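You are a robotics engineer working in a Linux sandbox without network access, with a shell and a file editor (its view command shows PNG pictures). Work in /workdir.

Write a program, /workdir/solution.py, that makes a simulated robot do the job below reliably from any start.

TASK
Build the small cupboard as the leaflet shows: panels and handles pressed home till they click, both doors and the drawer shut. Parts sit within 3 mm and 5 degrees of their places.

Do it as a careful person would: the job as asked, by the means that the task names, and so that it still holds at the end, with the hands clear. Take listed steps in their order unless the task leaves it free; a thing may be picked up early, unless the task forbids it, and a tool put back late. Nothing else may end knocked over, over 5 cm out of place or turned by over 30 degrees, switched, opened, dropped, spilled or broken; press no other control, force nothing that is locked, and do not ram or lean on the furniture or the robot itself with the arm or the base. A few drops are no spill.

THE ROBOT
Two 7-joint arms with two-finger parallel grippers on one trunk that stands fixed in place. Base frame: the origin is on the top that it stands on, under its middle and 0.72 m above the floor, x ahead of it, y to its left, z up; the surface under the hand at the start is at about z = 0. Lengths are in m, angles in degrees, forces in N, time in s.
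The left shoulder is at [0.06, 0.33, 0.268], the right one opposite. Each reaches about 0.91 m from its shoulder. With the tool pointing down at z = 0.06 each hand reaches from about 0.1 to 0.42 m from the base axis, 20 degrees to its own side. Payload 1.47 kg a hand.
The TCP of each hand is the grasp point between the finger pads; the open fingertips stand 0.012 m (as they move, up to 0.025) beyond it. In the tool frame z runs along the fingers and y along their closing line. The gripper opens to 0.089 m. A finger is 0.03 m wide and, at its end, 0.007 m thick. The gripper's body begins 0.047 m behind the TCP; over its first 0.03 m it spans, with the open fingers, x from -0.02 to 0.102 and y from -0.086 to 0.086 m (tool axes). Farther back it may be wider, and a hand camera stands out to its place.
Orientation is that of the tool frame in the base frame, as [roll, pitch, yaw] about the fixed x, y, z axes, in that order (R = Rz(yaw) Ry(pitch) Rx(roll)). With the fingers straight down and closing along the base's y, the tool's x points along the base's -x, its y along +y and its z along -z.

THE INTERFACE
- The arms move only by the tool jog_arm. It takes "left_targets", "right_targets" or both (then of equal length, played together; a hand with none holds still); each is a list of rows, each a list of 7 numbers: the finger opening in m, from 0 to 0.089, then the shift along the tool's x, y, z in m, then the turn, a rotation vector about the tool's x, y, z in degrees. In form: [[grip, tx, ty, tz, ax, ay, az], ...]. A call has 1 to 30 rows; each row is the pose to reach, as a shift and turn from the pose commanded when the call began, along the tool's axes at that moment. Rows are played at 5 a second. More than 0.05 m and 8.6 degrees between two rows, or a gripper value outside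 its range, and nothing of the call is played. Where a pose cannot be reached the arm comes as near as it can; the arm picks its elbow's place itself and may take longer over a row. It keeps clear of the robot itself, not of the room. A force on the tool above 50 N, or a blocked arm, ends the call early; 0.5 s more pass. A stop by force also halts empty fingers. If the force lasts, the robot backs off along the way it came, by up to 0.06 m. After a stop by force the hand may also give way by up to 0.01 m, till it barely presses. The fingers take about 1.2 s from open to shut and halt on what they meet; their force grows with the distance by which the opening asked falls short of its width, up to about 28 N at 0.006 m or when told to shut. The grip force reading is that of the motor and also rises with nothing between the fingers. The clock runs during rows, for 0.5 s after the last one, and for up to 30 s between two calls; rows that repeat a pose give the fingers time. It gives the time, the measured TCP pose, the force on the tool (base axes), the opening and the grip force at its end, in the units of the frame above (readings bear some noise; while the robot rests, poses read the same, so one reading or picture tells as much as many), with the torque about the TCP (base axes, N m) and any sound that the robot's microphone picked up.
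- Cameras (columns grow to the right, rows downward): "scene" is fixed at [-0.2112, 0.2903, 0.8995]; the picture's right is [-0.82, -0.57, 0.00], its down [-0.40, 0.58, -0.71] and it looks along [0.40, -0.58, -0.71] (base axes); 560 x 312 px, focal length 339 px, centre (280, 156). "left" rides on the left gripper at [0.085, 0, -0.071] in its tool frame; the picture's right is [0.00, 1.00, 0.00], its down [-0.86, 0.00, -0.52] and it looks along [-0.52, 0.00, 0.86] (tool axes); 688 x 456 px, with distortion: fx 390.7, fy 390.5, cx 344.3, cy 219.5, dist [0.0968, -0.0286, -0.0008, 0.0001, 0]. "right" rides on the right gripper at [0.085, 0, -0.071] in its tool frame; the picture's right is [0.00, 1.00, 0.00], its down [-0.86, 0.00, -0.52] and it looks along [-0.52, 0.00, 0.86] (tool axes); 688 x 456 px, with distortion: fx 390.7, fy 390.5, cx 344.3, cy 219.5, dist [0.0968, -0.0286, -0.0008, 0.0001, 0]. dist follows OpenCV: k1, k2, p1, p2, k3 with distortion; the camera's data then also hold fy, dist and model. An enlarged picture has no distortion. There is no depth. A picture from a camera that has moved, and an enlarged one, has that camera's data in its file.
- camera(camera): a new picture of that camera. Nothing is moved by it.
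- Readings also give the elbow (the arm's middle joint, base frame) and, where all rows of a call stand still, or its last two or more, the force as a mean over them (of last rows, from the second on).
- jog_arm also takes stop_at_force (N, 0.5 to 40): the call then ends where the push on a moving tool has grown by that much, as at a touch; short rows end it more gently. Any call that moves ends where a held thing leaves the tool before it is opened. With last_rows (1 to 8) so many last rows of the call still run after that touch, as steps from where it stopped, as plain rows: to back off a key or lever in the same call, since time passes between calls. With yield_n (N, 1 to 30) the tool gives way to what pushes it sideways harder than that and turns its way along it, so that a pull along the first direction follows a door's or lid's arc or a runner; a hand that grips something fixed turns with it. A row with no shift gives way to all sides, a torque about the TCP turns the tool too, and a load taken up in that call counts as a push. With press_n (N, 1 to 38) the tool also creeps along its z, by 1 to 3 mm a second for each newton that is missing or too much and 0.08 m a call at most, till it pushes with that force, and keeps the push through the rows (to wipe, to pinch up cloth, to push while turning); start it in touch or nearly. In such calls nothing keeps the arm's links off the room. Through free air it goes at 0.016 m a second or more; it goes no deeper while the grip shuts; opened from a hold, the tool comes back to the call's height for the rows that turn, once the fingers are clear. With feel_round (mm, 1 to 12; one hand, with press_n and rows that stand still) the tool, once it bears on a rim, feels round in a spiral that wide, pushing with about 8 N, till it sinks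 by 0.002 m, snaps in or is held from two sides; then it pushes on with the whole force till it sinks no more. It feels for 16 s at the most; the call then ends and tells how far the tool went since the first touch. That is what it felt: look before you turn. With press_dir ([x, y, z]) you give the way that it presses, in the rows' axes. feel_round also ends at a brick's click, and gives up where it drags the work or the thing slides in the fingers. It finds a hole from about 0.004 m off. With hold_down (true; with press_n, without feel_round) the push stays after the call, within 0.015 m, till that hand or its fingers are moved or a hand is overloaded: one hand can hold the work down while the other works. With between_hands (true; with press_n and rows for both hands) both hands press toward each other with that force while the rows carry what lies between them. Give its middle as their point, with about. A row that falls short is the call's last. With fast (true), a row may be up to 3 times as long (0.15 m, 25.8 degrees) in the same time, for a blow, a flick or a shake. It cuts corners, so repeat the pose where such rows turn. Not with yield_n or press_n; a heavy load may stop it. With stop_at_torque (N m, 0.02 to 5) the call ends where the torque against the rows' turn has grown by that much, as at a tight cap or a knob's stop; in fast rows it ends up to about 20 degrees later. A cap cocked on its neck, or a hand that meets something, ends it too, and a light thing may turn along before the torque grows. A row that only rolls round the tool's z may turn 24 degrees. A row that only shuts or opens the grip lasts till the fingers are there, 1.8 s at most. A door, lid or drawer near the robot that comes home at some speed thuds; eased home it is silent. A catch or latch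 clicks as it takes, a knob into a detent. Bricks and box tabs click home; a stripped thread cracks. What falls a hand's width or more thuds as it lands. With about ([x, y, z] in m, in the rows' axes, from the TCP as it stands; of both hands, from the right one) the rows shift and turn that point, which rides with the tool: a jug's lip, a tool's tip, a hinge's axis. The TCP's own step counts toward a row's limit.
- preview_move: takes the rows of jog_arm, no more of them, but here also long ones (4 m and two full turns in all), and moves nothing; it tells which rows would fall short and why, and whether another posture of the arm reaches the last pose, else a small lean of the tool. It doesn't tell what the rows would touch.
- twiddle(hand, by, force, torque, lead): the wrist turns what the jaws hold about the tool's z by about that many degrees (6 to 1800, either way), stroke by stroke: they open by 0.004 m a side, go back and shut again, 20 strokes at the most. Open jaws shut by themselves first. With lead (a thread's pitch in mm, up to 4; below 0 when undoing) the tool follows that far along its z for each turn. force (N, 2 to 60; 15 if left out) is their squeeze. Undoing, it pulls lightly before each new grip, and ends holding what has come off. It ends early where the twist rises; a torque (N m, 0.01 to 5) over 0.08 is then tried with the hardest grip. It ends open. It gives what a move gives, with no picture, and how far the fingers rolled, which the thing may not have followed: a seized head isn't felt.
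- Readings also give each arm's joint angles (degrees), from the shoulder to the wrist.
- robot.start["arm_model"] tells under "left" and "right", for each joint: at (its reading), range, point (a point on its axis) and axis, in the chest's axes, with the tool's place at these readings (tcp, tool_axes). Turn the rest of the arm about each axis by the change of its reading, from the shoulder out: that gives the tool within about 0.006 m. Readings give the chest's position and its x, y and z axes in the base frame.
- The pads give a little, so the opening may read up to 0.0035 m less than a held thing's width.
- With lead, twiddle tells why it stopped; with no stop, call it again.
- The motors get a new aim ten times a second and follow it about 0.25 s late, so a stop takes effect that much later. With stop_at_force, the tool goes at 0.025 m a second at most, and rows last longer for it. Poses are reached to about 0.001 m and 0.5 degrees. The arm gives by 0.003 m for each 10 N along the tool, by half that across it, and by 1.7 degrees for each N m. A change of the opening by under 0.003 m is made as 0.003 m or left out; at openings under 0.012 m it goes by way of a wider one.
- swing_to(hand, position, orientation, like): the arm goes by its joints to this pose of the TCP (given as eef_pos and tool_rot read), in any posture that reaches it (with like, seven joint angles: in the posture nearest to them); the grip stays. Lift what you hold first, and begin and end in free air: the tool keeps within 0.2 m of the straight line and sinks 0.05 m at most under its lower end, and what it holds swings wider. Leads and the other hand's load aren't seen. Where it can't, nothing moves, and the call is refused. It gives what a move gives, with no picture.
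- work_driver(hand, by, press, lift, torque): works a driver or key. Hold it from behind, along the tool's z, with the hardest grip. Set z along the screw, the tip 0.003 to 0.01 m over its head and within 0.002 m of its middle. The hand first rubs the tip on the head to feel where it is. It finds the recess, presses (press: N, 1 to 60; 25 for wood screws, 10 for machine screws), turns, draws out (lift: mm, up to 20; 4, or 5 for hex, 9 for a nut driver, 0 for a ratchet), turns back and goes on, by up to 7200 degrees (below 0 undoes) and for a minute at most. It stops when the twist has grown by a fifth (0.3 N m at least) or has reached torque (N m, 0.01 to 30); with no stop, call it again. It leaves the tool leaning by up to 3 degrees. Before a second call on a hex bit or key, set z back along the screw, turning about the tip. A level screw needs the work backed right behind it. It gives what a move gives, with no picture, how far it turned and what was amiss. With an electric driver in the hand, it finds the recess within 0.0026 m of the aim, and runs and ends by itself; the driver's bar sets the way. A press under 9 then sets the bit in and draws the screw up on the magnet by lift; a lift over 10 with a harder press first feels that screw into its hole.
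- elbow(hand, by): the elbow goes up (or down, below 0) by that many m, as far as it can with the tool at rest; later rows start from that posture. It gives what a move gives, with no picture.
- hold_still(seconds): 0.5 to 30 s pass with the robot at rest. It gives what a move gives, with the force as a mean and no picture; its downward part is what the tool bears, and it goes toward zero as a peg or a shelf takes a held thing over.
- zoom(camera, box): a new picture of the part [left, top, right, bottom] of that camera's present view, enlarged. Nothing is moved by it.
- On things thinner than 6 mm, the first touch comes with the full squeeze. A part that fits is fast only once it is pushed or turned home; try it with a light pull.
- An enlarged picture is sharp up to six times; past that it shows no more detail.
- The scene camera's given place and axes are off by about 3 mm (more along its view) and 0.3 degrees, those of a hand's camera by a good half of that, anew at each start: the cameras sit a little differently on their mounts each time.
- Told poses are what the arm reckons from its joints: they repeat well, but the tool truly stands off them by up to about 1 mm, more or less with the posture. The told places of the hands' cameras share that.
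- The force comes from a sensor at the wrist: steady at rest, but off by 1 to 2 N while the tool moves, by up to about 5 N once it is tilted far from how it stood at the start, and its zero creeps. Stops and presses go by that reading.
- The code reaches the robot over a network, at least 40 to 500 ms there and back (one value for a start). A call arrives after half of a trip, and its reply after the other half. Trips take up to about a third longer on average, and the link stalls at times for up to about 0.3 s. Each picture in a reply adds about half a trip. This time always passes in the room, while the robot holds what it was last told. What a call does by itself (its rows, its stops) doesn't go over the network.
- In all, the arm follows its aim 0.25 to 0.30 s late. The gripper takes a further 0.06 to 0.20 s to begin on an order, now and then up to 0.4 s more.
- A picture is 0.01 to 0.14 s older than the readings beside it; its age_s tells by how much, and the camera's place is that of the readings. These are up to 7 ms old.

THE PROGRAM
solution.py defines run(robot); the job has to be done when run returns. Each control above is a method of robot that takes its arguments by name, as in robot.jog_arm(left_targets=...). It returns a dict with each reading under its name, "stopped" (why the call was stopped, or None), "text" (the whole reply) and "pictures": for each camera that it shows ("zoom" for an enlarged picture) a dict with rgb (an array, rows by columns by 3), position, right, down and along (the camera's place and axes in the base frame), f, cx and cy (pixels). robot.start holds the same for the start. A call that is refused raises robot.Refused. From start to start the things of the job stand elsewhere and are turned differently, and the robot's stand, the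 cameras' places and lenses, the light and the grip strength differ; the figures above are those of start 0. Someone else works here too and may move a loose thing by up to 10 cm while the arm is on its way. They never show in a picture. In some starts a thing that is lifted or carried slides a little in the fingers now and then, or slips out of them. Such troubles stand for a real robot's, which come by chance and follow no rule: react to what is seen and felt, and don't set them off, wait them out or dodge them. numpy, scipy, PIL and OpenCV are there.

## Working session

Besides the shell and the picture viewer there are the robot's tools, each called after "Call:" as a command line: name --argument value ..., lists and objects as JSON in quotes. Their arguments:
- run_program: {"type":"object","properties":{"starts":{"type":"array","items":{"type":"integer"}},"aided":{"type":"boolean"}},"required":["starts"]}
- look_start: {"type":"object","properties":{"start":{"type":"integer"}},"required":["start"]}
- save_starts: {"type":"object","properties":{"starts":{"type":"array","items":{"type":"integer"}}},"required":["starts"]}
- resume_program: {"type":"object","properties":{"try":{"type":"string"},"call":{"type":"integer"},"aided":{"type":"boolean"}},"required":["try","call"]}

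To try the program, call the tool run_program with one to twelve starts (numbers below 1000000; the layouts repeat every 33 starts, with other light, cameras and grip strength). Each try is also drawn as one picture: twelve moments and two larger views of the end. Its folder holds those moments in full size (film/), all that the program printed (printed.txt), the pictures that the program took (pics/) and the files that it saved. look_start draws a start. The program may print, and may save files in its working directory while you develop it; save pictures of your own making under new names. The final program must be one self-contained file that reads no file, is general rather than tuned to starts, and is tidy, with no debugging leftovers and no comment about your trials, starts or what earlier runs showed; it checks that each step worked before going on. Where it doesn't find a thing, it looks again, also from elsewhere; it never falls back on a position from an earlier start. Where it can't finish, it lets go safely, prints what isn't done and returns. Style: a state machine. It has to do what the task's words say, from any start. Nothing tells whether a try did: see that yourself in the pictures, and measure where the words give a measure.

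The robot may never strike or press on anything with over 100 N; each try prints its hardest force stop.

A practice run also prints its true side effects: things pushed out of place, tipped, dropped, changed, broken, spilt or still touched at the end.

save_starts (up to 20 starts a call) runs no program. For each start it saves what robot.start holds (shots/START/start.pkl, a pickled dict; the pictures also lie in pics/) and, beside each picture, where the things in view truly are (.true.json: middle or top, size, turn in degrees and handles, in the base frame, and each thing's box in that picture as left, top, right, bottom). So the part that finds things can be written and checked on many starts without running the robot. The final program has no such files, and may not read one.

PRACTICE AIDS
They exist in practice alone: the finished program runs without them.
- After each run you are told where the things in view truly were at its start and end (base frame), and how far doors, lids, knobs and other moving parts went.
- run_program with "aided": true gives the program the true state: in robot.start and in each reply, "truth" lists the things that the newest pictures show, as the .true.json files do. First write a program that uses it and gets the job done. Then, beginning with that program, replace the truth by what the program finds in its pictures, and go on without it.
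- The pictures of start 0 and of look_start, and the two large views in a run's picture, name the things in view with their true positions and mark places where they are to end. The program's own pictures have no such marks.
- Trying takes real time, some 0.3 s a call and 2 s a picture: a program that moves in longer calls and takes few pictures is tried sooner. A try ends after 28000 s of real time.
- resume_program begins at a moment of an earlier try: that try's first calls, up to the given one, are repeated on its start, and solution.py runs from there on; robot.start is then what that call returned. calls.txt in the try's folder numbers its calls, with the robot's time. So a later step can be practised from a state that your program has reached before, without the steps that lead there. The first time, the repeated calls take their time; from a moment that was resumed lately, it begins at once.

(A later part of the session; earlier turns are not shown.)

```bash
cd /workdir; cat src/03_arm.py src/04_parts.py
```

```text
# ---------------------------------------------------------------- the arms

LINKS = np.array([[0, 0, 0], [0, 0, 0], [0, 0, 293], [52.5, 0, 0], [-77.5, 0, 342.5], [0, 0, 0], [-76, 0, 97]]) * MM
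FLANGE = shift(z=149.8 * MM) @ turn("z", 180)
DOWN = turn("y", 180)
CAMERA = shift(0.085, 0, -0.071) @ turn("y", -31.15) @ turn("z", 90)
WIDE = 0.089
SELF_GAP = 0.021
LOAD_GAP = 0.013
PALM = solids_of(box(23, 52, (-85, -45)), box(37, 53, (-180, -85)), box((-57, -33), 20, (-118, -82)),
                 box((78, 114), 14, (-100, -62)), box((37, 80), 6, (-128, -92)))
JOINT_GIVE = np.array([3.0, 1.1, 1.3, 0.95, 1.3, 2.3, 2.0]) * 1e-3
TOOL_GIVE = np.array([0.12, 0.12, 0.25]) * MM


def link_solids(s):
    """The solids of the first six links, each in its own frame; the two arms mirror each other."""
    return [solids_of(rod((0, 0, -330), (0, 0, 50), 50), rod((0, -128 * s, 0), (0, 50 * s, 0), 50)),
            solids_of(rod((0, -80 * s, -52), (0, -62 * s, 190), 52), rod((0, 0, 90), (0, 0, 300), 47)),
            solids_of(rod((52.5, -85 * s, 0), (52.5, 112 * s, 0), 50)),
            solids_of(rod((10, 65 * s, -40), (-95, 25 * s, 140), 45), rod((-77.5, 0, 50), (-77.5, 0, 250), 45)),
            solids_of(rod((0, -45 * s, 0), (0, 90 * s, 0), 45), rod((0, 20 * s, -170), (0, 75 * s, -20), 30)),
            solids_of(rod((42, 0, -5), (-118, 0, 15), 42), rod((-76, 0, -42), (-76, 0, 112), 42))]


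def fingertips(opening):
    """How far the fingertips stand beyond the TCP."""
    return np.interp(opening, [0, 0.02, 0.035, 0.06, WIDE], [24.3, 25.3, 24.6, 20.9, 12.0]) * MM


def finger_pieces(opening):
    """The two fingers' plates and ribs, and then their links."""
    half, tip = opening / 2 / MM, fingertips(opening) / MM
    parts = ((16, 0, 7, 42, 0), (8.5, 0, 14, 42, 8), (13, 3, 26, 70, 42), (6, 20, min(52, 87 - half), 95, 54))
    return [box(x, (s * (half + inner), s * (half + outer)), (tip - back, tip - front))
            for x, inner, outer, back, front in parts for s in (-1, 1)]


def finger_solids(opening):
    return solids_of(*finger_pieces(opening))


def hand_solids(opening):
    return np.vstack([finger_solids(opening), PALM])


HAND_SIZE = len(hand_solids(0))


@dataclass
class Lens:
    """What is learnt about a hand camera: its error on its mount and its colour balance."""
    mount: np.ndarray = field(default_factory=lambda: np.zeros(6))
    balance: np.ndarray = None
    calibrated: bool = False


class Arm:
    """One arm: its geometry, its latest readings and its plain moves."""

    def __init__(self, robot, side):
        self.robot, self.side = robot, side
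        model = robot.start["arm_model"][side]
        self.limits = np.array(model["range"]).T + [[7], [-7]]
        self.shoulder = np.add(robot.start["chest position"], model["point"][0])
        self.signs = np.where(np.arange(7) % 2, 1, np.sign(model["axis"][0][2]))
        self.solids = link_solids(np.sign(self.shoulder[1]))
        self.lens = Lens()
        self.load = None
        self.presenting = False
        self.heard = ""
        self._read(robot.start)
        self.aim = self.pose
        self.opening = min(self.width, WIDE)

    # ---- geometry

    def frames(self, joints):
        """The frames of the seven links and of the tool."""
        angles = np.moveaxis(np.asarray(joints) * self.signs, -1, 0)
        result = [frame(self.shoulder)]
        for k, (link, angle) in enumerate(zip(LINKS, angles)):
            result.append(result[-1] @ frame(link) @ turn("zy"[k % 2], angle))
        return result[1:] + [result[-1] @ FLANGE]

    def _posture(self, pose, roll, swivel):
        """Joint angles for given angles of the last and the third joint, and how far the forearm
        then is from standing square to the wrist's axis."""
        wrist = pose @ inverse(FLANGE) @ turn("z", -roll) @ frame(-LINKS[6])
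        x, y, z = np.moveaxis(wrist[..., :3, 3] - self.shoulder, -1, 0)
        upper, fore = complex(*(LINKS[2] + LINKS[3])[::-2]), complex(*LINKS[4][::-2])
        with np.errstate(invalid="ignore"):
            bend = np.arccos((x * x + y * y + z * z - abs(upper) ** 2 - abs(fore) ** 2) / (2 * abs(upper * fore)))
            elbow = np.where(bend > 0.25, bend, np.nan) + np.angle(upper / fore)
            span = upper + fore * np.exp(1j * elbow)
            aside, ahead = span.imag * np.sin(np.radians(swivel)), span.imag * np.cos(np.radians(swivel))
            out = np.sqrt(x * x + y * y - aside * aside)
        angles = [np.degrees(np.arctan2(y, x) - np.arctan2(aside, out)),
                  wrap(np.degrees(np.arctan2(out, z) - np.arctan2(ahead, span.real))), swivel, np.degrees(elbow)]
        forearm = turn("z", angles[0]) @ turn("y", angles[1]) @ turn("z", swivel) @ turn("y", angles[3])
        rest = np.swapaxes(forearm[..., :3, :3], -1, -2) @ wrist[..., :3, :3]
        angles += [np.degrees(np.arctan2(-rest[..., 0, 1], rest[..., 1, 1])),
                   np.degrees(np.arctan2(-rest[..., 2, 0], rest[..., 2, 2])), roll]
        return np.stack(np.broadcast_arrays(*angles), -1) * self.signs, rest[..., 2, 1]

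    def postures(self, pose):
        """Joint angles that reach a pose, the most relaxed first."""
        rolls, swivels = np.arange(-170.0, 171, 5), np.arange(-90.0, 91, 15)
        miss = self._posture(pose, rolls[:, None], swivels)[1]
        i, j = np.nonzero(miss[:-1] * miss[1:] <= 0)
        share = miss[i, j] / (miss[i, j] - miss[i + 1, j] + 1e-12)
        joints, miss = self._posture(pose, rolls[i] + 5 * share, swivels[j])
        joints = joints[np.all((joints > self.limits[0]) & (joints < self.limits[1]), 1) & (np.abs(miss) < 0.02)]
        return joints[np.argsort(strain(joints))]

    def links(self, joints, first=0):
        """The solids of the links from the given one on."""
        frames = self.frames(joints)
        return np.vstack([moved(self.solids[k], frames[k]) for k in range(first, 6)])

    def fits(self, joints, hand, obstacles, caution=1.0):
        """Whether in all these postures the links are clear of the obstacles, and the arm of itself."""
        frames = self.frames(joints)
        hand = np.vstack([hand[:HAND_SIZE], grown(hand[HAND_SIZE:], (LOAD_GAP - SELF_GAP) * caution)])
        for k in (0, 1, 3):
            back = np.linalg.inv(frames[k])
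            ends = [moved(hand, back @ frames[7])] + [moved(self.solids[j], back @ frames[j]) for j in range(k + 4, 6)]
            if clearance(np.vstack(ends), self.solids[k], 0.05) < SELF_GAP * caution:
                return False
        return clearance(self.links(joints, 1), obstacles, 0.03) > 0.01 * caution

    def hand(self):
        """The solids of the hand and its load, in the tool's frame."""
        if self.load is None:
            return hand_solids(self.opening)
        return np.vstack([hand_solids(self.width), moved(self.load.thing.kind.shape.solids, self.load.seat)])

    def holds(self, thing):
        return self.load is not None and self.load.thing is thing

    def holding(self, pose):
        """The tool's pose that brings the load to this one."""
        return pose @ inverse(self.load.seat)

    def height(self, pose):
        """How far the load stands above this pose."""
        return (self.pose @ self.load.seat - pose)[2, 3]

    def give(self, force):
        """How far the TCP yields to a force on it."""
        frames = self.frames(self.joints)
        axes = np.array([T[:3, 2 - k % 2] for k, T in enumerate(frames[:7])])
        levers = np.cross(axes, frames[7][:3, 3] - np.array([T[:3, 3] for T in frames[:7]]))
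        tool = self.pose[:3, :3]
        return levers.T @ (JOINT_GIVE * (levers @ force)) + tool @ (TOOL_GIVE * (tool.T @ force))

    # ---- moves

    def _read(self, reply):
        def get(name):
            return np.array(reply[f"{self.side}_{name}"], float)

        self.pose = frame(get("eef_pos"), Rotation.from_euler("xyz", get("tool_rot"), degrees=True).as_matrix())
        self.joints, self.width = get("joint angles"), float(get("width"))
        self.force = get("mean force" if f"{self.side}_mean force" in reply else "ft_force")
        self.torque, self.stopped = get("torque"), reply.get("stopped")
        self.heard += str(reply.get("heard") or "")
        if self.load:
            self.load.thing.pose = self.pose @ self.load.seat

    def _call(self, control, **arguments):
        try:
            self._read(getattr(self.robot, control)(**arguments))
        except self.robot.Refused as refusal:
            raise Refusal(f"the {self.side} arm cannot move as asked ({refusal})") from None
        if self.stopped:
            self.aim = self.pose
        if self.load is not None and self.width < self.load.grasp.width - 5 * MM:
            thing, self.load = self.load.thing, None
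            thing.lost = True
            raise Slip(f"the {thing.kind.name} slipped out of the fingers")

    def swing(self, joints, pose=None):
        """Turns all joints evenly to these angles: in stages, and by rows where a swing is refused. Tells
        whether the arm has taken that posture."""
        stages = int(np.max(np.abs(joints - self.joints) / [70, 50, 70, 70, 70, 70, 400])) + 1
        for stage in np.linspace(self.joints, joints, stages + 1)[1:]:
            goal = pose if pose is not None and np.allclose(stage, joints) else self.frames(stage)[7]
            try:
                self._call("swing_to", hand=self.side, position=goal[:3, 3].tolist(), orientation=euler_angles(goal),
                           like=stage.tolist())
            except Refusal:
                self.trace([*self.frames(np.linspace(self.joints, stage, 8)[1:-1])[7], goal])
            if self.stopped:
                raise Trouble(f"the {self.side} arm was stopped on its way ({self.stopped})")
            self.aim = goal
        return np.abs(self.joints - joints).max() < 35

    def jog(self, poses, **options):
        """Plays the poses as rows, and tells whether all of them were played."""
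        for start in range(0, len(poses), 30):
            part = poses[start:start + 30]
            steps = [inverse(self.aim) @ pose for pose in part]
            rows = [[self.opening, *T[:3, 3].tolist(), *np.degrees(rotation_vector(T)).tolist()] for T in steps]
            self._call("jog_arm", **{f"{self.side}_targets": rows}, **options)
            if self.stopped:
                return False
            self.aim = part[-1]
        return True

    def trace(self, poses, step=0.03):
        """Moves in straight lines from pose to pose."""
        if not self.jog([T for a, b in zip([self.aim, *poses], poses) for T in line(a, b, step)] + [poses[-1]]):
            raise Trouble(f"the {self.side} arm was stopped on its way ({self.stopped})")
        if gap(self.pose, self.aim)[0] > 0.012 + MM * np.linalg.norm(self.force):
            self.aim = self.pose
            raise Trouble(f"the {self.side} arm falls short of its goal")

    def slide(self, goal, step=0.03):
        self.trace([goal], step)

    def feel(self, goal, force=3.0, step=2 * MM):
        """Moves slowly towards the goal, and tells whether the hand met something on its way."""
        return not self.jog(line(self.aim, goal, step) + [goal], stop_at_force=force)

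    def nudge(self, goal, step=1.5 * MM, force=1.2):
        """The same for things that slide under a light push: the force is read at rest after each step."""
        way, rest = unit((goal - self.aim)[:3, 3]), self.force
        for pose in line(self.aim, goal, step):
            self.slide(pose)
            if (rest - self.force) @ way > force:
                return True
        return False

    def settle(self, goal, step=0.03):
        """Moves to the goal and makes up for most of what the arm falls short of it."""
        self.slide(goal, step)
        if gap(self.pose, goal)[0] > 0.5 * MM:
            self.slide(frame(0.6 * (goal - self.pose)[:3, 3]) @ self.aim)

    def grip(self, opening):
        if abs(opening - self.opening) > 0.5 * MM:
            self.opening = float(opening)
            self.jog([self.aim] * 2)

    def picture(self, points=None, margin=20):
        """An undistorted picture of the part of the camera's view that holds these points."""
        area = np.array([[0.0, 0.0], [688.0, 456.0]])
        if points is not None:
            local = apply(inverse(self.pose @ CAMERA), points)
            slopes = np.clip(local[:, :2] / np.maximum(local[:, 2:], 0.01), -1.2, 1.2)
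            square = np.sum(slopes * slopes, 1, keepdims=True)
            pixels = [344, 220] + 391 * slopes * (1 + 0.097 * square - 0.029 * square * square)
            area = np.clip([pixels.min(0) - margin, pixels.max(0) + margin], area[0] + [[0], [60]],
                           area[1] - [[60], [0]])
        return self.robot.zoom(camera=self.side, box=area.ravel().tolist())["pictures"]["zoom"]


def strain(joints):
    """How far postures are from a relaxed one."""
    _, _, swivel, elbow, forearm, _, roll = np.moveaxis(np.abs(joints), -1, 0)
    return (swivel + 0.5 * forearm + 0.1 * roll + 3 * np.maximum(0, forearm - 90)
            + np.maximum(0, 55 - elbow) + np.maximum(0, elbow - 160)) / 100


def nearest(choices, joints, most):
    """The postures in which no joint is farther than `most` from the given angles, the nearest first."""
    apart = np.abs(choices - joints)
    return choices[[k for k in np.argsort(apart.sum(1)) if apart[k].max() < most]]

# ---------------------------------------------------------------- the parts

MAKESHIFT = 3       # grasps from this cost on serve only to pick up what lies badly


@dataclass(eq=False)
class Grasp:
    """Where the tool stands on a part, and the part's width between the fingers."""
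    tool: np.ndarray
    width: float
    opening: float
    cost: float


def grasps(point, down, closing, width, bite, tilts=(0,), cost=0.0, room=24):
    """Grasps at a point of a part (mm). The fingers come along `down`, tilted about their closing
    line and `room` wider than the part, and their tips pass the point by `bite`."""
    upright = frame(np.array(point) * MM, np.array([np.cross(closing, down), closing, down]).T)
    width *= MM
    result = []
    for flip, tilt in product((0, 180), tilts):
        slope = np.tan(np.radians(tilt))
        aside = np.clip(bite * (1 / slope - slope) / 2, -8, 8) if tilt else 0
        corner = shift(15.5 * MM * np.sign(tilt), 0, -fingertips(width))
        tool = upright @ turn("z", flip) @ shift(-aside * MM, 0, bite * MM) @ turn("y", tilt) @ corner
        result.append(Grasp(tool, width, min(width + room * MM, WIDE), cost + abs(tilt) / 25))
    return result


def tipping(closing, width, ways, limits):
    """Grasps in which the fingers stay within two limits (mm) along two ways, so that a small part can be
    taken as it lies on the one side and be put down on the other."""
    ways, result = np.array(ways), []
    for shares in ((1, 0.7), (0.7, 1)):
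        down = unit(shares @ ways)
        point = np.linalg.pinv(ways) @ (limits - 16 * np.abs(ways @ np.cross(closing, down)))
        result += grasps(point, down, closing, width, 0, cost=MAKESHIFT, room=16)
    return result


class Kind:
    """A kind of thing: its shape, its grasps, and the turns that leave it the same."""

    def __init__(self, name, shape, holds=(), twins=()):
        self.name, self.shape, self.twins = name, shape, [np.eye(4), *twins]
        self.grasps = [g for g in holds if clearance(moved(hand_solids(g.opening), g.tool), shape.solids) > 0]

    def rests(self, margin=0.15):
        """The ways in which it can lie on the table, with this margin against toppling."""
        solids = self.shape.solids
        centre = np.average(solids[:, :3], 0, np.prod(solids[:, 12:15] + solids[:, 15:16], 1))
        points, result = self.shape.extent, []
        for *normal, offset in ConvexHull(points).equations:
            rest = shift(z=-offset) @ frame(rotation=Rotation.align_vectors([-UP], [normal])[0].as_matrix())
            placed, middle = apply(rest, points), apply(rest, centre)
            sides = ConvexHull(placed[placed[:, 2] < 0.7 * MM, :2], qhull_options="QJ").equations
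            steady = -np.max(sides @ [*middle[:2], 1]) > margin * middle[2]
            if steady and all(rest[2, :3] @ (other @ twin)[2, :3] < 0.985 for other in result for twin in self.twins):
                result.append(rest)
        return result

    def laid(self, rest, point, yaw):
        """The pose in which it rests with its middle over a point."""
        return flat(*point[:2], yaw) @ frame(-apply(rest, self.shape.middle) * [1, 1, 0]) @ rest


@cache
def spare_grasps(kind):
    """Grasps all around a part's main piece, for when it lies so badly that none of its own fits."""
    solids, result = kind.shape.solids, []
    middle, axes, half = solids[0, :3] / MM, solids[0, 3:12].reshape(3, 3), (solids[0, 12:15] + solids[0, 15]) / MM
    for (i, j, k), s, bite in product(permutations(range(3)), BOTH, (9, 18)):
        for along in between(-half[k], half[k], 14) if half[i] < 30 else ():
            result += grasps(middle - s * half[j] * axes[j] + along * axes[k], s * axes[j], axes[i], 2 * half[i],
                             bite, (*LEANS, -65, 65), MAKESHIFT + 18 / bite, 12)
    return [g for g in result if clearance(moved(hand_solids(g.width + 2 * MM), g.tool), solids) > 0
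            and clearance(moved(hand_solids(g.opening), g.tool), solids) > 0]


X, Y, Z = np.eye(3)
BOTH = (-1, 1)
LEANS = (0, -25, 25, -45, 45)
HALF_TURN = [turn("z", 180)]


def slots(back, side):
    return ([hole(s * back, 52, 22, 8.3, 2.85) for s in BOTH]
            + [hole(s * 82, t * side, 22, 2.85, 8.3) for s in BOTH for t in BOTH])


def by_faces(half):
    """Grasps on a panel's faces, over its lower edge or the lower part of a side edge."""
    edges = (((0, 0, 0), Z), ((half, 0, 16), -X), ((-half, 0, 16), X))
    return [g for point, down in edges for g in grasps(point, down, Y, 10, 20, LEANS, cost=MAKESHIFT, room=16)]


def by_edges(thickness):
    """Grasps on a board's faces, over each of its edges."""
    return [g for s in BOTH for x, y, down in ((90, 0, -X), (55, 60, -Y), (-55, 60, -Y))
            for g in grasps((x * s, y * s, thickness / 2), down * s, Z, thickness, 20, LEANS[:3], cost=MAKESHIFT, room=16)]


def panel(name, half, height, tabs):
    shape = Shape(box(half, 5, (0, height)), box(15, 2.5, (height - 1, height + 8)),
                  *[box((s * tabs - 8, s * tabs + 8), 2.5, (-8, 1)) for s in BOTH])
    holds = grasps((0, 0, height), -Z, Y, 10, 34, LEANS[:3])
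    holds += [g for s in BOTH for g in grasps((28 * s, 0, height), -Z, Y, 10, 30, LEANS, cost=0.8, room=16)]
    for s in BOTH:
        holds += grasps((0, 0, height + 17.5), s * Y, X, 30, 3.5, cost=MAKESHIFT, room=14)
        holds += [g for t in BOTH for g in grasps((tabs * t, 0, -17.5), s * Y, X, 16, 3.5, cost=MAKESHIFT, room=14)]
    return Kind(name, shape, holds + by_faces(half), HALF_TURN)


def door(name, s):
    """A door whose hinge is towards s times x."""
    shape = Shape(box((-42 * s, 37 * s), 5, (0, 93.4)), box((-42 * s, -35.7 * s), 5, (92, 99.4)),
                  box((1.2 * s, 37 * s), 5, (92, 99.4)), rod((37 * s, 0, 0.5), (37 * s, 0, 99.4), 5),
                  rod((37 * s, 0, -7), (37 * s, 0, 106.5), 2.85),
                  box((-36.5 * s, 30.7 * s), (-5.3, -4), (7.3, 76.8), "pink", 0.2), pitch=3)
    holds = grasps((0, 0, 99.4), -Z, Y, 10, 36, LEANS[:3])
    holds += [g for t in BOTH for g in grasps((22 * t, 0, 99.4), -Z, Y, 10, 34, LEANS[3:], cost=0.8, room=16)]
    for t in BOTH:
        holds += [g for z in (22, 72) for g in grasps((0, 0, z), t * Y, X, 84, 3.7, LEANS[:3], cost=MAKESHIFT)]
        holds += grasps((-38.85 * s, 0, 111), t * Y, X, 6.3, 3.5, cost=MAKESHIFT, room=14)
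    return Kind(name, shape, holds + by_faces(42))


def yellow(*arguments):
    return box(*arguments, "yellow", 0.5)


PLINTH = Kind("plinth", Shape(box(90, 60, (0, 22)), box(16, (-47.5, -43.5), (21, 27)), *slots(56, 28),
                              *[hole(s * 80, -53, 22, 3.3, 3.3) for s in BOTH]),
              grasps((0, -45.5, 25), -Z, Y, 4, 2, LEANS[:3]))
SHELF = Kind("shelf", Shape(box(90, 60, (0, 22)), box(6, (-33, 40), (21, 30)), *slots(36, 17)),
             grasps((0, 0, 26), -Z, X, 12, 3, LEANS[:3]) + by_edges(22))
TOP = Kind("top", Shape(box(90, 60, (0, 14)), box(50, 11, (13, 24)), yellow(86, (-60.7, -59), (4, 10)),
                        *[rod((s * 40, 0, 20), (s * 40, 0, 32), 3.8) for s in BOTH]),
           grasps((0, 0, 19), -Z, Y, 22, 4, LEANS[:3]) + by_edges(14))
PLAIN_BOARD = Kind("board", Shape(box(90, 60, (0, 20))), (), HALF_TURN)
TALL_BACK = panel("tall back", 87, 100, 56)
TALL_SIDE = panel("tall side", 45.5, 100, 28)
LOW_BACK = panel("low back", 87, 55, 36)
LOW_SIDE = panel("low side", 45.5, 55, 17)
LEFT_DOOR, RIGHT_DOOR = door("left door", -1), door("right door", 1)
CLIP = Kind("door handle",
            Shape(yellow(18, 8.1, (13, 18)), *[yellow(18, (5.4 * s, 8.1 * s), (0, 14)) for s in BOTH],
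                  yellow(15, (-23, -19), (0, 5.3)), *[yellow((11 * s, 15 * s), (-22, -7), (0, 5.3)) for s in BOTH],
                  pitch=2),
            grasps((0, 0, 12), -Z, Y, 16.2, 5, LEANS)
            + [g for down in (-Z, Z, Y) for g in grasps((0, 0, 9), down, X, 36, 6, LEANS, cost=1)]
            + [g for s in BOTH for z, closing, width in ((22.5, Y, 16.2), (9, Z, 18))
               for g in grasps((0, 0, z), s * X, closing, width, 0, cost=MAKESHIFT, room=16)]
            + [g for s in BOTH for g in tipping(Y, 16.2, (-Z, s * X), (-6.5, 16.5))]
            + [g for s in BOTH for g in tipping(X, 36, (Y, s * Z), (6.8, 9 * s + 7.7))]
            + tipping(X, 36, (Z, (0, -0.65, 0.76)), (16.7, 17.5)))
HANDLE = Kind("carrying handle",
              Shape(rod((-31, 0, 34.2), (31, 0, 34.2), 5.9, "yellow"),
                    *[rod((40 * s, 0, 0), (40 * s, 0, 13.3), 8.9, "yellow") for s in BOTH],
                    *[rod((40 * s, 0, 6), (40 * s, 0, 27), 5.9, "yellow") for s in BOTH],
                    *[rod((40 * s, 0, 27), (32 * s, 0, 34.5), 5.9, "yellow") for s in BOTH], pitch=2),
              grasps((0, 0, 34.2), -Z, Y, 12, 9, LEANS[:3])
              + [g for s in BOTH for _, down, closing in [turn("x", 7.2 * s)[:3, :3].T]
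                 for g in grasps((0, 0, 34.2), s * down, closing, 12, 4.8, LEANS[:3], room=16)],
              HALF_TURN)
DRAWER = Kind("drawer",
              Shape(box(87, (0, 8), (0, 54.3)), box(75.5, (7, 104.5), (12, 16), bevel=2),
                    box(75, (102, 104.5), (13, 52)), *[box((73.5 * s, 76 * s), (7, 103.5), (13, 52)) for s in BOTH],
                    *[box((60 * s, 68 * s), (7, 98), (0, 13)) for s in BOTH],
                    yellow(25.5, (-19.5, -14), (25, 30.5)),
                    *[yellow((20 * s, 25.5 * s), (-18, 1), (25, 30.5)) for s in BOTH]),
              grasps((0, 4, 43), -Z, Y, 8, 10.5, LEANS[:3], room=16)
              + [g for s in BOTH for g in grasps((74.75 * s, 70, 43), -Z, X, 2.5, 10.5, LEANS, MAKESHIFT, room=16)]
              + [g for down in (-Z, Z, Y) for g in grasps((0, -17, 28), down, X, 51, 6, LEANS, cost=MAKESHIFT)])
LEAFLET = Kind("leaflet", Shape(box(210, (0, 3), (0, 282), "paper"), pitch=12))
LEAFLET_REST = turn("x", -20)

POCKETS = [(TALL_BACK, 0, 110), (TALL_SIDE, -62, 55), (TALL_SIDE, 62, 55), (LEFT_DOOR, -62, 0),
           (RIGHT_DOOR, 62, 0), (LOW_BACK, 0, -55), (LOW_SIDE, -62, -110), (LOW_SIDE, 62, -110)]
POCKETS = [(kind, mm(x, y, 16)) for kind, x, y in POCKETS]
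RACKED = [kind for kind, _ in POCKETS]
DOORS = (LEFT_DOOR, RIGHT_DOOR)
INSERT = Kind("insert", Shape(box(122.8, 128.6, (0, 8), "grey"), *[
    piece.moved(shift(*pocket[:2, 3])) for kind, pocket in POCKETS for half in [kind.shape.bounds[1, 0] / MM]
    for piece in (box(half + 6.5, 12, (7, 26.4), "grey"), hole(0, 0, 26.4, half + 1.3, 6.4, "grey"))], pitch=8))


def pockets_for(kind):
    """All the frames in the insert in which a part can stand. The long pockets have a pad where a low
    side has its tabs."""
    length = kind.shape.bounds[1, 0] - MM if kind in RACKED else np.inf
    return [pocket @ twin for own, pocket in POCKETS for twin in (np.eye(4), *HALF_TURN)
            if length < own.shape.bounds[1, 0] and not (kind is LOW_SIDE and own in (TALL_BACK, LOW_BACK))]


def joined(members, pitch=4.0):
    """One shape of several (kind, frame) pairs."""
    return Shape(*[piece.moved(T) for kind, T in members for piece in kind.shape.pieces], pitch=pitch)


FULL_RACK = Kind("rack", joined([(INSERT, np.eye(4))] + POCKETS, pitch=6))
```

```bash
cd /workdir; cat src/05_vision.py
```

```text
# ---------------------------------------------------------------- pictures and edge fitting

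CONTRASTS = np.array([[0.1, 0.1, 0.1], [-0.5, 0.5, 0], [0, -0.5, 0.5]]).T


class View:
    """An enlarged picture with its camera. `blind` marks where the robot itself is in the way."""

    def __init__(self, picture, lens, fingers, others):
        self.rgb = np.asarray(picture["rgb"])
        self.told = frame(picture["position"], np.array([picture[k] for k in ("right", "down", "along")]).T)
        self.focal = picture["f"]
        self.centre = np.array([picture["cx"], picture["cy"]]) - 0.5
        self.size = np.array(self.rgb.shape[1::-1])
        self.lens = lens
        if lens.balance is None:
            black = self.rgb[self.cover(fingers[:4], -1.5 * MM)]
            black = black[black.sum(1) <= np.median(black.sum(1))].mean(0) + 1
            lens.balance = black.mean() / black
        self.image = cv2.GaussianBlur(np.float32(self.rgb * lens.balance), (0, 0), 0.8)
        plain = cv2.medianBlur(np.uint8(np.hypot(*tints(self.image)) < 0.09), 5)
        plain = cv2.dilate(plain, np.ones((9, 9))) > 0
        self.blind = (self.cover(fingers, 2 * MM) & plain) | self.cover(others, 10 * MM)

    @property
    def pose(self):
        return self.told @ twist(self.lens.mount)

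    def project(self, points, pose=None):
        local = apply(inverse(self.pose if pose is None else pose), points)
        return self.centre + self.focal * local[..., :2] / np.maximum(local[..., 2:], 1e-3)

    def on_plane(self, pixels, height):
        """Where the rays through these pixels meet a level plane."""
        pose = self.pose
        rays = np.insert((np.asarray(pixels, float) - self.centre) / self.focal, 2, 1, axis=-1) @ pose[:3, :3].T
        return pose[:3, 3] + rays * (height - pose[2, 3]) / np.minimum(rays[..., 2:], -1e-3)

    def shows(self, points, margin=4):
        """Which points lie within the picture and clear of the robot."""
        pixels = self.project(points)
        inside = np.all((pixels >= margin) & (pixels <= self.size - 1 - margin), axis=-1)
        x, y = np.moveaxis(np.clip(pixels, 0, self.size - 1).astype(int), -1, 0)
        return inside & ~self.blind[y, x]

    def sample(self, image, pixels):
        x, y = np.moveaxis(np.asarray(pixels, np.float32), -1, 0)
        return cv2.remap(image, x, y, cv2.INTER_LINEAR, borderMode=cv2.BORDER_REPLICATE)

    def cover(self, solids, grow=0.0):
        """The pixels that these solids cover."""
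        mask = np.zeros(self.rgb.shape[:2], np.uint8)
        pose, signs = self.pose, corners_of(np.array([[-1] * 3, [1] * 3]))
        for solid in solids:
            corners = solid[:3] + signs * (solid[12:15] + solid[15] + grow) @ solid[3:12].reshape(3, 3)
            if np.all((corners - pose[:3, 3]) @ pose[:3, 2] > 5 * MM):
                cv2.fillConvexPoly(mask, cv2.convexHull(np.int32(self.project(corners, pose))), 1)
        return mask > 0

    def grain(self, point):
        """The size of a pixel at the distance of a point."""
        return np.linalg.norm(point - self.told[:3, 3]) / self.focal


def tints(image):
    """How much greener than red, and how much bluer than green, the pixels are."""
    r, g, b = np.moveaxis(image, -1, 0)
    return (g - r) / (g + r + 8), (b - g) / (b + g + 8)


def likeness(colour, image):
    """From -1 for pixels that are clearly not of a colour to 1 for those that clearly are."""
    green, blue = tints(image)
    if colour == "yellow":
        margin = np.minimum(np.minimum(1.6 * green - blue - 0.09, -0.19 - blue), 0.01 - green)
    elif colour == "pink":
        margin = np.minimum(-0.08 - green, blue)
    elif colour == "grey":
        margin = 0.07 - np.hypot(1.5 * green + 0.02, blue + 0.02)
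    elif colour == "paper":
        return -likeness("wood", image)
    elif colour == "wood":
        margin = np.minimum(np.minimum(-0.015 - green, -0.06 - blue), blue + 0.28)
    else:
        margin = green - 0.025
    return np.clip(margin / 0.025, -1, 1)


def hidden(points, eye, solids, shrink=0.7 * MM, colours=None):
    """Which points lie in or behind these solids, or behind those of their own colour."""
    axes, half = solids[:, 3:12].reshape(-1, 3, 3), solids[:, 12:15] + 0.7 * solids[:, 15:16] - shrink
    start = np.tensordot(points, axes, (1, 2)) - np.einsum("sij,sj->si", axes, solids[:, :3])
    way = np.tensordot(eye - points, axes, (1, 2)) + 1e-12
    middle, span = -start / way, np.abs(half / way)
    near, far = (middle - span).max(2), (middle + span).min(2)
    alike = True if colours is None else colours[:, None] == np.take(COLOURS, solids[:, 16].astype(int))
    return np.any((near < far) & (far > 0) & (near < 1) & alike, axis=1)


def outline(shape, pose, eye, others):
    """The edge points that show from `eye`: their indices, places and outward directions."""
    local_eye = apply(inverse(pose), eye)
    sight = unit(local_eye - shape.point)
    outward = unit(np.cross(shape.tangent, sight))
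    facing_a, facing_b = np.sum(shape.face_a * sight, 1), np.sum(shape.face_b * sight, 1)
    is_box = shape.form == "box"
    outward[is_box & (np.sum(outward * (shape.face_a + shape.face_b), 1) < 0)] *= -1
    shows = np.where(is_box, facing_a * facing_b < 0, (shape.form == "rod") | (facing_a > 0.2))
    k = np.flatnonzero(shows & (np.abs(np.sum(shape.tangent * sight, 1)) < 0.97))
    place = shape.point + outward * shape.radius[:, None]
    beside = place + outward * 1.2 * MM
    inner = hidden((beside + sight)[k], (beside - sight)[k], shape.solids, 0, shape.colour[k])
    k = k[(shape.form[k] == "hole") | ~inner]
    k = k[~hidden(place[k], local_eye, shape.solids) & ~hidden(apply(pose, beside[k]), eye, others)]
    return k, place[k], outward[k]


def find_edges(view, shape, pose, reach, others):
    """Searches across the expected outline, `reach` to either side, for the true one.

    Gives the outline's points, the pixels found for them, the outline's normals in the picture
    (scaled to metres) and the number of points that were looked for.
    """
    eye = view.pose[:3, 3]
    index, place, outward = outline(shape, pose, eye, others)
    world = apply(pose, place)
    keep = view.shows(world)
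    index, place, outward, world = index[keep], place[keep], outward[keep], world[keep]
    if len(index) < 3:
        return place[:0], np.zeros((0, 2)), np.zeros((0, 2)), 0
    pixels = view.project(world)
    along = unit(view.project(apply(pose, place + shape.tangent[index] * 0.1 * MM)) - pixels)
    across = view.project(apply(pose, place + outward * 0.1 * MM)) - pixels
    across = unit(across - along * np.sum(across * along, 1, keepdims=True))
    scale = ((world - eye) @ view.pose[:3, 2]) / view.focal
    half = int(np.ceil(reach / np.median(scale))) + 5
    steps = np.arange(-half, half + 1.0)
    line = pixels[:, None] + across[:, None] * steps[:, None]
    profile = np.mean([view.sample(view.image, line + along[:, None] * t) for t in (-3, -1.5, 0, 1.5, 3)], 0)
    light = uniform_filter1d(profile.mean(2), 9, 1)[:, 1:-1] + 8
    change = np.linalg.norm((profile[:, 2:] - profile[:, :-2]) @ CONTRASTS, axis=2)
    ours = np.zeros(profile.shape[:2], bool)
    for colour in set(shape.colour[index]):
        ours |= (shape.colour[index] == colour)[:, None] & (likeness(colour, profile) > -1)
    ours = np.roll(ours, 3, 1)[:, 1:-1]
    score = change / light * np.where(ours, 1, 0.15) * np.exp(-0.5 * (steps[1:-1] * scale[:, None] / reach) ** 2)
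    score[:, 1:-1] *= (change[:, 1:-1] >= change[:, 2:]) & (change[:, 1:-1] >= change[:, :-2])
    best = 3 + np.argmax(score[:, 3:-3], 1)
    rows = np.arange(len(best))
    before, peak, after = (change[rows, best + k] for k in (-1, 0, 1))
    offset = steps[best + 1] + 0.5 * (before - after) / np.minimum(before - 2 * peak + after, -1e-6)
    good = score[rows, best] > 0.02
    found = pixels + across * offset[:, None]
    return place[good], found[good], (across * scale[:, None])[good], len(index)


ON_TABLE = (1, 1, 0, 0, 0, 1)
FREE = (1, 1, 1, 1, 1, 1)
FINE = (4, 2, 1, 0.6)
WIDER = (12, 7, *FINE)
GOOD = 0.88
STRIDE = np.repeat([20 * MM, np.radians(10)], 3)


def fit(shape, pose, views, others, freedom=ON_TABLE, axes=None, reaches=FINE, start=None, calibrate=False):
    """Moves a shape until its outline lies on the edges in the pictures.

    `freedom` tells how far it may plausibly shift from the pose along and turn about `axes` (level ones
    through its middle, if none are given), 1 standing for 20 mm or 10 degrees. With `calibrate` the
    camera's mount is fitted as well. Gives the pose and the share of the outline that was found.
    """
    axes = frame(apply(pose, shape.middle)) if axes is None else axes
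    spread = STRIDE * freedom
    loose = np.flatnonzero(spread)
    mount = views[0].lens.mount
    mount_spread = np.repeat([1.5 * MM, np.radians(0.2)], 3)
    away = inverse(axes) @ (pose if start is None else start) @ inverse(pose) @ axes
    x = np.r_[np.r_[away[:3, 3], rotation_vector(away)][loose] / spread[loose], mount / mount_spread if calibrate else []]

    def placed(x):
        v = np.zeros(6)
        v[loose] = x[:len(loose)] * spread[loose]
        return axes @ twist(v) @ inverse(axes) @ pose

    def misses(x):
        T = placed(x)
        cameras = [v.told @ twist(x[-6:] * mount_spread) if calibrate else v.pose for v in views]
        return np.concatenate([np.sum((v.project(apply(T, place), camera) - found) * normal, 1)
                               for v, camera, (place, found, normal, _) in zip(views, cameras, edges)])

    def costs(x):
        m = misses(x) / tolerance
        return np.r_[np.sign(m) * np.sqrt(np.log1p(m * m)), 3 * x * min(1, 0.3 * MM / tolerance)]

    for reach in reaches:
        edges = [find_edges(v, shape, placed(x), reach * MM, others) for v in views]
        if sum(len(e[0]) for e in edges) < 8:
            return pose, 0.0
        tolerance = max(0.4 * reach, 0.25) * MM
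        x = x + least_squares(lambda change: costs(x + change), 0 * x, method="lm", max_nfev=25 * len(x),
                              xtol=1e-4, ftol=1e-5).x
        if calibrate:
            mount[:] = x[-6:] * mount_spread
    distance = np.linalg.norm(axes[:3, 3] - views[0].told[:3, 3])
    return placed(x), np.sum(np.abs(misses(x)) < max(reaches[-1] * MM, distance / 350)) / sum(e[3] for e in edges)


def agreement(shape, pose, views, others, plain=1.0):
    """How well the pictures show the shape's colours and dark holes where they should be, from -1 to 1.
    It is scaled by `plain` where only one of several colours would show."""
    seen = {}
    world, solids = apply(pose, shape.skin), np.vstack([moved(shape.solids, pose), others])
    for view in views:
        sight = unit(view.pose[:3, 3] - world)
        k = np.flatnonzero(view.shows(world) & (np.sum(sight @ pose[:3, :3] * shape.normal, 1) > 0.25))
        k = k[~hidden((world + sight * 0.5 * MM)[k], view.pose[:3, 3], solids, 0)]
        for colour in set(shape.skin_colour[k]):
            pixels = view.project(world[k[shape.skin_colour[k] == colour]])[None]
            if colour == "dark":
                around = cv2.medianBlur(view.rgb[..., 1], 2 * int(9 * MM / view.grain(world[0])) + 3)
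                ratio = view.sample(view.rgb[..., 1], pixels) / (view.sample(around, pixels) + 1.0)
                values = np.clip(8 * (0.75 - ratio), -1, 1)
            else:
                values = likeness(colour, view.sample(view.image, pixels))
            seen.setdefault(colour, []).extend(values[0])
    shares = [(np.mean(values), min(len(values), 12)) for values in seen.values()]
    scale = plain if len(seen) == 1 < len(set(shape.skin_colour)) else 1.0
    return scale * np.average([s for s, _ in shares], weights=[n for _, n in shares]) if seen else 0.0


class Overlap:
    """Tells for many poses at once how much of its colours a shape covers in the pictures. Other colours
    count against it, and what the known solids account for counts little."""

    def __init__(self, shape, views, known):
        area = np.cumsum(shape.area * (shape.skin_colour != "dark"))
        k = np.searchsorted(area, np.arange(400) * 0.618034 % 1 * area[-1], "right")
        self.points, self.normals = np.float32(shape.skin[k].T), np.float32(shape.normal[k].T)
        colours, self.layer = np.unique(shape.skin_colour[k], return_inverse=True)
        self.views, self.maps = views, []
        for view in views:
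            alike = np.array([likeness(colour, view.image) for colour in colours])
            for layer, colour in zip(alike, colours):
                theirs = known[np.isin(known[:, 16], [COLOURS.index(colour), COLOURS.index("paper")])]
                layer[view.cover(theirs, 1.5 * MM) & (layer > 0)] *= 0.2
            against = np.minimum(alike.max(0), 0) * np.where(view.cover(known), 0.3, 1)
            alike = np.where(alike > 0, alike, against) * ~view.blind
            self.maps.append(np.array([np.pad(cv2.blur(layer, (5, 5)), 1) for layer in alike]))

    @staticmethod
    def pixels(view, x, y, depth):
        return tuple(np.clip(view.centre[k] + 1.5 + view.focal * p / depth, 0, view.size[k] + 1).astype(int)
                     for k, p in ((1, y), (0, x)))

    def at(self, points):
        """How much the pictures speak for any of the colours at these points."""
        local = [apply(inverse(view.pose), points).T for view in self.views]
        return sum(maps.max(0)[self.pixels(view, x, y, np.maximum(z, 0.01))]
                   for view, maps, (x, y, z) in zip(self.views, self.maps, local))

    def __call__(self, poses):
        total = 0
        for view, maps in zip(self.views, self.maps):
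            local = np.float32(inverse(view.pose) @ poses)[:, :3]
            points = local[..., :3] @ self.points + local[..., 3:]
            depth = np.maximum(points[:, 2], 0.01)
            facing = np.maximum(-np.sum(local[..., :3] @ self.normals * points, 1), 0) / depth
            total += np.mean(facing * maps[(self.layer, *self.pixels(view, points[:, 0], points[:, 1], depth))], 1)
        return total


def posed(shape, middles, rotations):
    """The poses that put a shape's middle at these points, turned in these ways."""
    poses = np.tile(np.eye(4), (len(rotations), 1, 1))
    poses[:, :3, :3], poses[:, :3, 3] = rotations, middles - rotations @ shape.middle
    return poses


def hunt(shape, poses, overlap, freedom, axes=None, keep=3):
    """Shakes poses about above the table, ever more gently, and gives the few that end up with the best overlap."""
    random, R = np.random.default_rng(0), np.eye(3) if axes is None else axes[:3, :3]
    poses = np.array(poses)
    scores = overlap(poses)
    for scale in np.geomspace(1, 0.05, 14):
        best = np.argsort(-scores)[:max(keep, min(int(0.7 * len(poses)), 200))]
        poses = poses[best]
        tries = np.repeat(poses, max(6, 120 // len(poses)), 0)
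        steps = scale * STRIDE * freedom * random.normal(size=(len(tries), 6)) * (random.random((len(tries), 6)) < 0.6)
        spins = Rotation.from_rotvec(steps[:, 3:] @ R.T)
        middles = tries[:, :3] @ np.r_[shape.middle, 1]
        pivots = middles if axes is None else axes[:3, 3]
        middles = pivots + spins.apply(middles - pivots) + steps[:, :3] @ R.T
        tries = posed(shape, middles, spins.as_matrix() @ tries[:, :3, :3])
        tries[:, 2, 3] = np.maximum(tries[:, 2, 3], -3 * MM - np.min(tries[:, 2, :3] @ shape.extent.T, 1))
        tries = np.concatenate([poses[:, None], tries.reshape(len(poses), -1, 4, 4)], 1)
        results = overlap(tries.reshape(-1, 4, 4)).reshape(len(poses), -1)
        poses, scores = tries[np.arange(len(poses)), results.argmax(1)], results.max(1)
    return list(poses[np.argsort(-scores)[:keep]])


def by_merit(pair):
    return pair[0]


def judged(shape, pose, views, others, *arguments):
    """A fitted pose and its merit, which is 1 where the outline and the colours match all over. Of two
    poses that look alike, the upright one is the likelier."""
    pose, share = fit(shape, pose, views, others, *arguments)
    return (2 * share + agreement(shape, pose, views, others)) / 3 + 0.04 * min(pose[2, 2], 0), pose


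def doubted(shape, merit, pose, others):
    """The merit of a loose part's pose, less what it floats or reaches into other things. The insert is hollow
    and what stands in it gives way, so these may be reached into."""
    racked = distances(others[:, :3] * [1, 1, 0], others[others[:, 16] == COLOURS.index("grey")]).min(1, initial=1) < MM
    solids, hard = moved(shape.solids, pose), np.vstack([TABLE, others[~racked]])
    sunk, afloat = -clearance(solids, hard), min(clearance(solids, np.vstack([TABLE, others])), 0.012)
    buried = distances(solids[:1, :3], hard).min() <= 0
    return merit - 25 * np.clip(max(sunk, afloat) - 4 * MM, 0, 0.02) - buried, pose


def locate(shape, guess, views, others, freedom=ON_TABLE, axes=None):
    """The merit and the pose of the best match of a shape that should be near the guess."""
    best = judged(shape, guess, views, others, freedom, axes)
    if best[0] < GOOD:
        rough = hunt(shape, [guess] * 8, Overlap(shape, views, others), freedom, axes)
        for reaches, start in product((WIDER, FINE), (rough[0], guess, rough[-1])):
            merit, pose = judged(shape, guess, views, others, freedom, axes, reaches, start)
            best = (merit, pose) if merit > best[0] + 0.02 else best
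            if best[0] > GOOD:
                break
    return best


def seek(shape, near, radius, views, others, upright=False):
    """The merit and the pose of the best match of a shape around a point, however it lies or leans."""
    random, best, known = np.random.default_rng(0), (-np.inf, frame(near)), grown(others, 3 * MM)
    turns = turn("z", np.arange(4) * 90)[:, :3, :3] if upright else Rotation.create_group("O").as_matrix()
    freedom = np.array(ON_TABLE if upright else FREE) * [*[min(1, np.ptp(shape.bounds) / 0.1)] * 3, 2, 2, 2]
    for _ in range(4):
        overlap = Overlap(shape, views, known)
        points = near + random.normal(size=(60000, 3)) * radius / 2
        points[:, 2] = shape.middle[2] if upright else 0.25 * random.random(len(points)) ** 3
        signs = np.maximum(overlap.at(points), 0) ** 3
        if not signs.any():
            break
        spins = turn("z", random.uniform(0, 90, 2000))[:, :3, :3] @ random.choice(turns, 2000)
        rough = hunt(shape, posed(shape, random.choice(points, 2000, p=signs / signs.sum()), spins), overlap, freedom)[0]
        twins = posed(shape, apply(rough, shape.middle), rough[:3, :3] @ turns)
        for start in hunt(shape, twins, overlap, 0.4 * freedom, keep=8):
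            found = judged(shape, start, views, others, freedom, None, WIDER if upright else WIDER[1:])
            best = max(best, found if upright else doubted(shape, *found, others),
                       key=lambda match: match[0] - 0.1 * np.linalg.norm(apply(match[1], shape.middle) - near) / radius)
        if best[0] > 0.75:
            break
        known = np.vstack([known, grown(moved(shape.solids, rough), 0.02)])
    return best


def pinpoint(shape, guess, radius, views, others, upright):
    """The better of the matches at a guess and around it. What stays upright has hardly turned far."""
    there = locate(shape, guess, views, others, ON_TABLE if upright else FREE)
    there = there if upright else doubted(shape, *there, others)
    elsewhere = seek(shape, apply(guess, shape.middle), radius, views, others, upright)
    return elsewhere if elsewhere[0] > there[0] + 0.1 * upright else there


def lying(kind, near, views, others):
    """The merit and the pose of the best match of a part that lies level near a point, on the table or on a thing."""
    shape, starts = kind.shape, []
    overlap, freedom = Overlap(shape, views, others), np.array(ON_TABLE) * [0.5, 0.5, 0, 0, 0, 1.5]
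    for rest, sector in product(kind.rests(0.03), range(0, 360, 60)):
        poses = [kind.laid(rest, near, sector + yaw) for yaw in (0, 20, 40)]
        poses += [settled(shape, shift(z=max(near[2], 0) + 0.01) @ pose, others) for pose in poses]
        starts += hunt(shape, poses, overlap, freedom, keep=1)
    likeliest = np.argsort(-overlap(np.array(starts)))[:20]
    return max((doubted(shape, *judged(shape, starts[k], views, others), others) for k in likeliest), key=by_merit)


def ground(low, high, cell):
    """A grid of points on the table."""
    x, y = np.meshgrid(*[np.arange(a, b + cell / 2, cell) for a, b in zip(low, high)])
    return np.dstack([x, y, 0 * x])


def evidence(views, colour, points, known=()):
    """How far the pictures speak for a colour at a grid of points, leaving out what the known solids cover."""
    total = weight = np.zeros(points.shape[:2], np.float32)
    for view in views:
        usable = np.pad(~(view.blind | view.cover(known, 2 * MM))[1:-1, 1:-1], 1).astype(np.float32)
        pixels = view.project(points)
        counts = view.sample(usable, pixels)
        total, weight = total + counts * view.sample(likeness(colour, view.image), pixels), weight + counts
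    return total / np.maximum(weight, 1)


def search(shape, rest, views, region, known=(), count=3):
    """The places within a convex region of the table where the colours in the pictures best match the
    shape as seen from above, each with its score."""
    solids = moved(shape.solids, rest)
    extent = apply(rest, shape.extent)
    middle, height = (extent.min(0) + extent.max(0)) / 2 * [1, 1, 0], extent[:, 2].max()
    radius = np.linalg.norm((extent - middle)[:, :2], axis=1).max()
    cell = np.clip(radius / 20, 2.5 * MM, 8 * MM)
    half = np.ones(2) * (int(radius / cell) + 5) * cell
    patch, table = ground(-half, half, cell), ground(region.min(0) - radius, region.max(0) + radius, cell)
    top, colours = np.zeros(patch.shape[:2]), np.full(patch.shape[:2], "", object)
    names = np.array([p.colour for p in shape.pieces if p.form != "hole"], object)
    for z in np.linspace(0, height, 25)[1:] - 0.5 * MM:
        apart = distances((patch + middle + z * UP).reshape(-1, 3), solids).reshape(*top.shape, -1)
        inside = apart.min(2) < max(0.5 * MM, height / 100)
        top[inside], colours[inside] = np.ceil(z / height * 6) * height / 6, names[apart.argmin(2)][inside]
    seen = cache(lambda colour, z: evidence(views, colour, table + z * UP, known))
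    layers, main = [], names[0]
    for colour in set(colours[top > 0]):
        share = (colours == colour) / (np.sum(colours == colour) + 30)
        layers += [(seen(colour, z), share * (top == z)) for z in set(top[colours == colour])]
    away = cv2.distanceTransform(np.uint8(top == 0), cv2.DIST_L2, 3)
    ring = (away > 1) & (away < 4)
    layers.append((-np.minimum(seen(main, 0.0), seen(main, np.median(top[top > 0]))), ring / ring.sum()))
    weight = sum(kernel.sum() for _, kernel in layers)
    yaws = np.arange(0, 360, 10 if radius < 0.06 else 5)
    scores = np.zeros((len(yaws), *table.shape[:2]), np.float32)
    for (k, yaw), (image, kernel) in product(enumerate(yaws), layers):
        spin = cv2.getRotationMatrix2D((len(patch) // 2,) * 2, -float(yaw), 1)
        scores[k] += cv2.filter2D(image, -1, cv2.warpAffine(np.float32(kernel / weight), spin, kernel.shape),
                                  borderType=cv2.BORDER_CONSTANT)
    scores[:, np.max(np.insert(table[..., :2], 2, 1, axis=2) @ ConvexHull(region).equations.T, 2) > 0] = -1
    result = []
    for _ in range(count):
        k, i, j = np.unravel_index(np.argmax(scores), scores.shape)
        result.append((scores[k, i, j], flat(*table[i, j, :2], yaws[k]) @ frame(-middle) @ rest))
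        near = np.linalg.norm(table - table[i, j], axis=2) < 0.6 * radius
        scores[np.abs(wrap(yaws - yaws[k]))[:, None, None] * near < 45 * near] = -1
    return result
```

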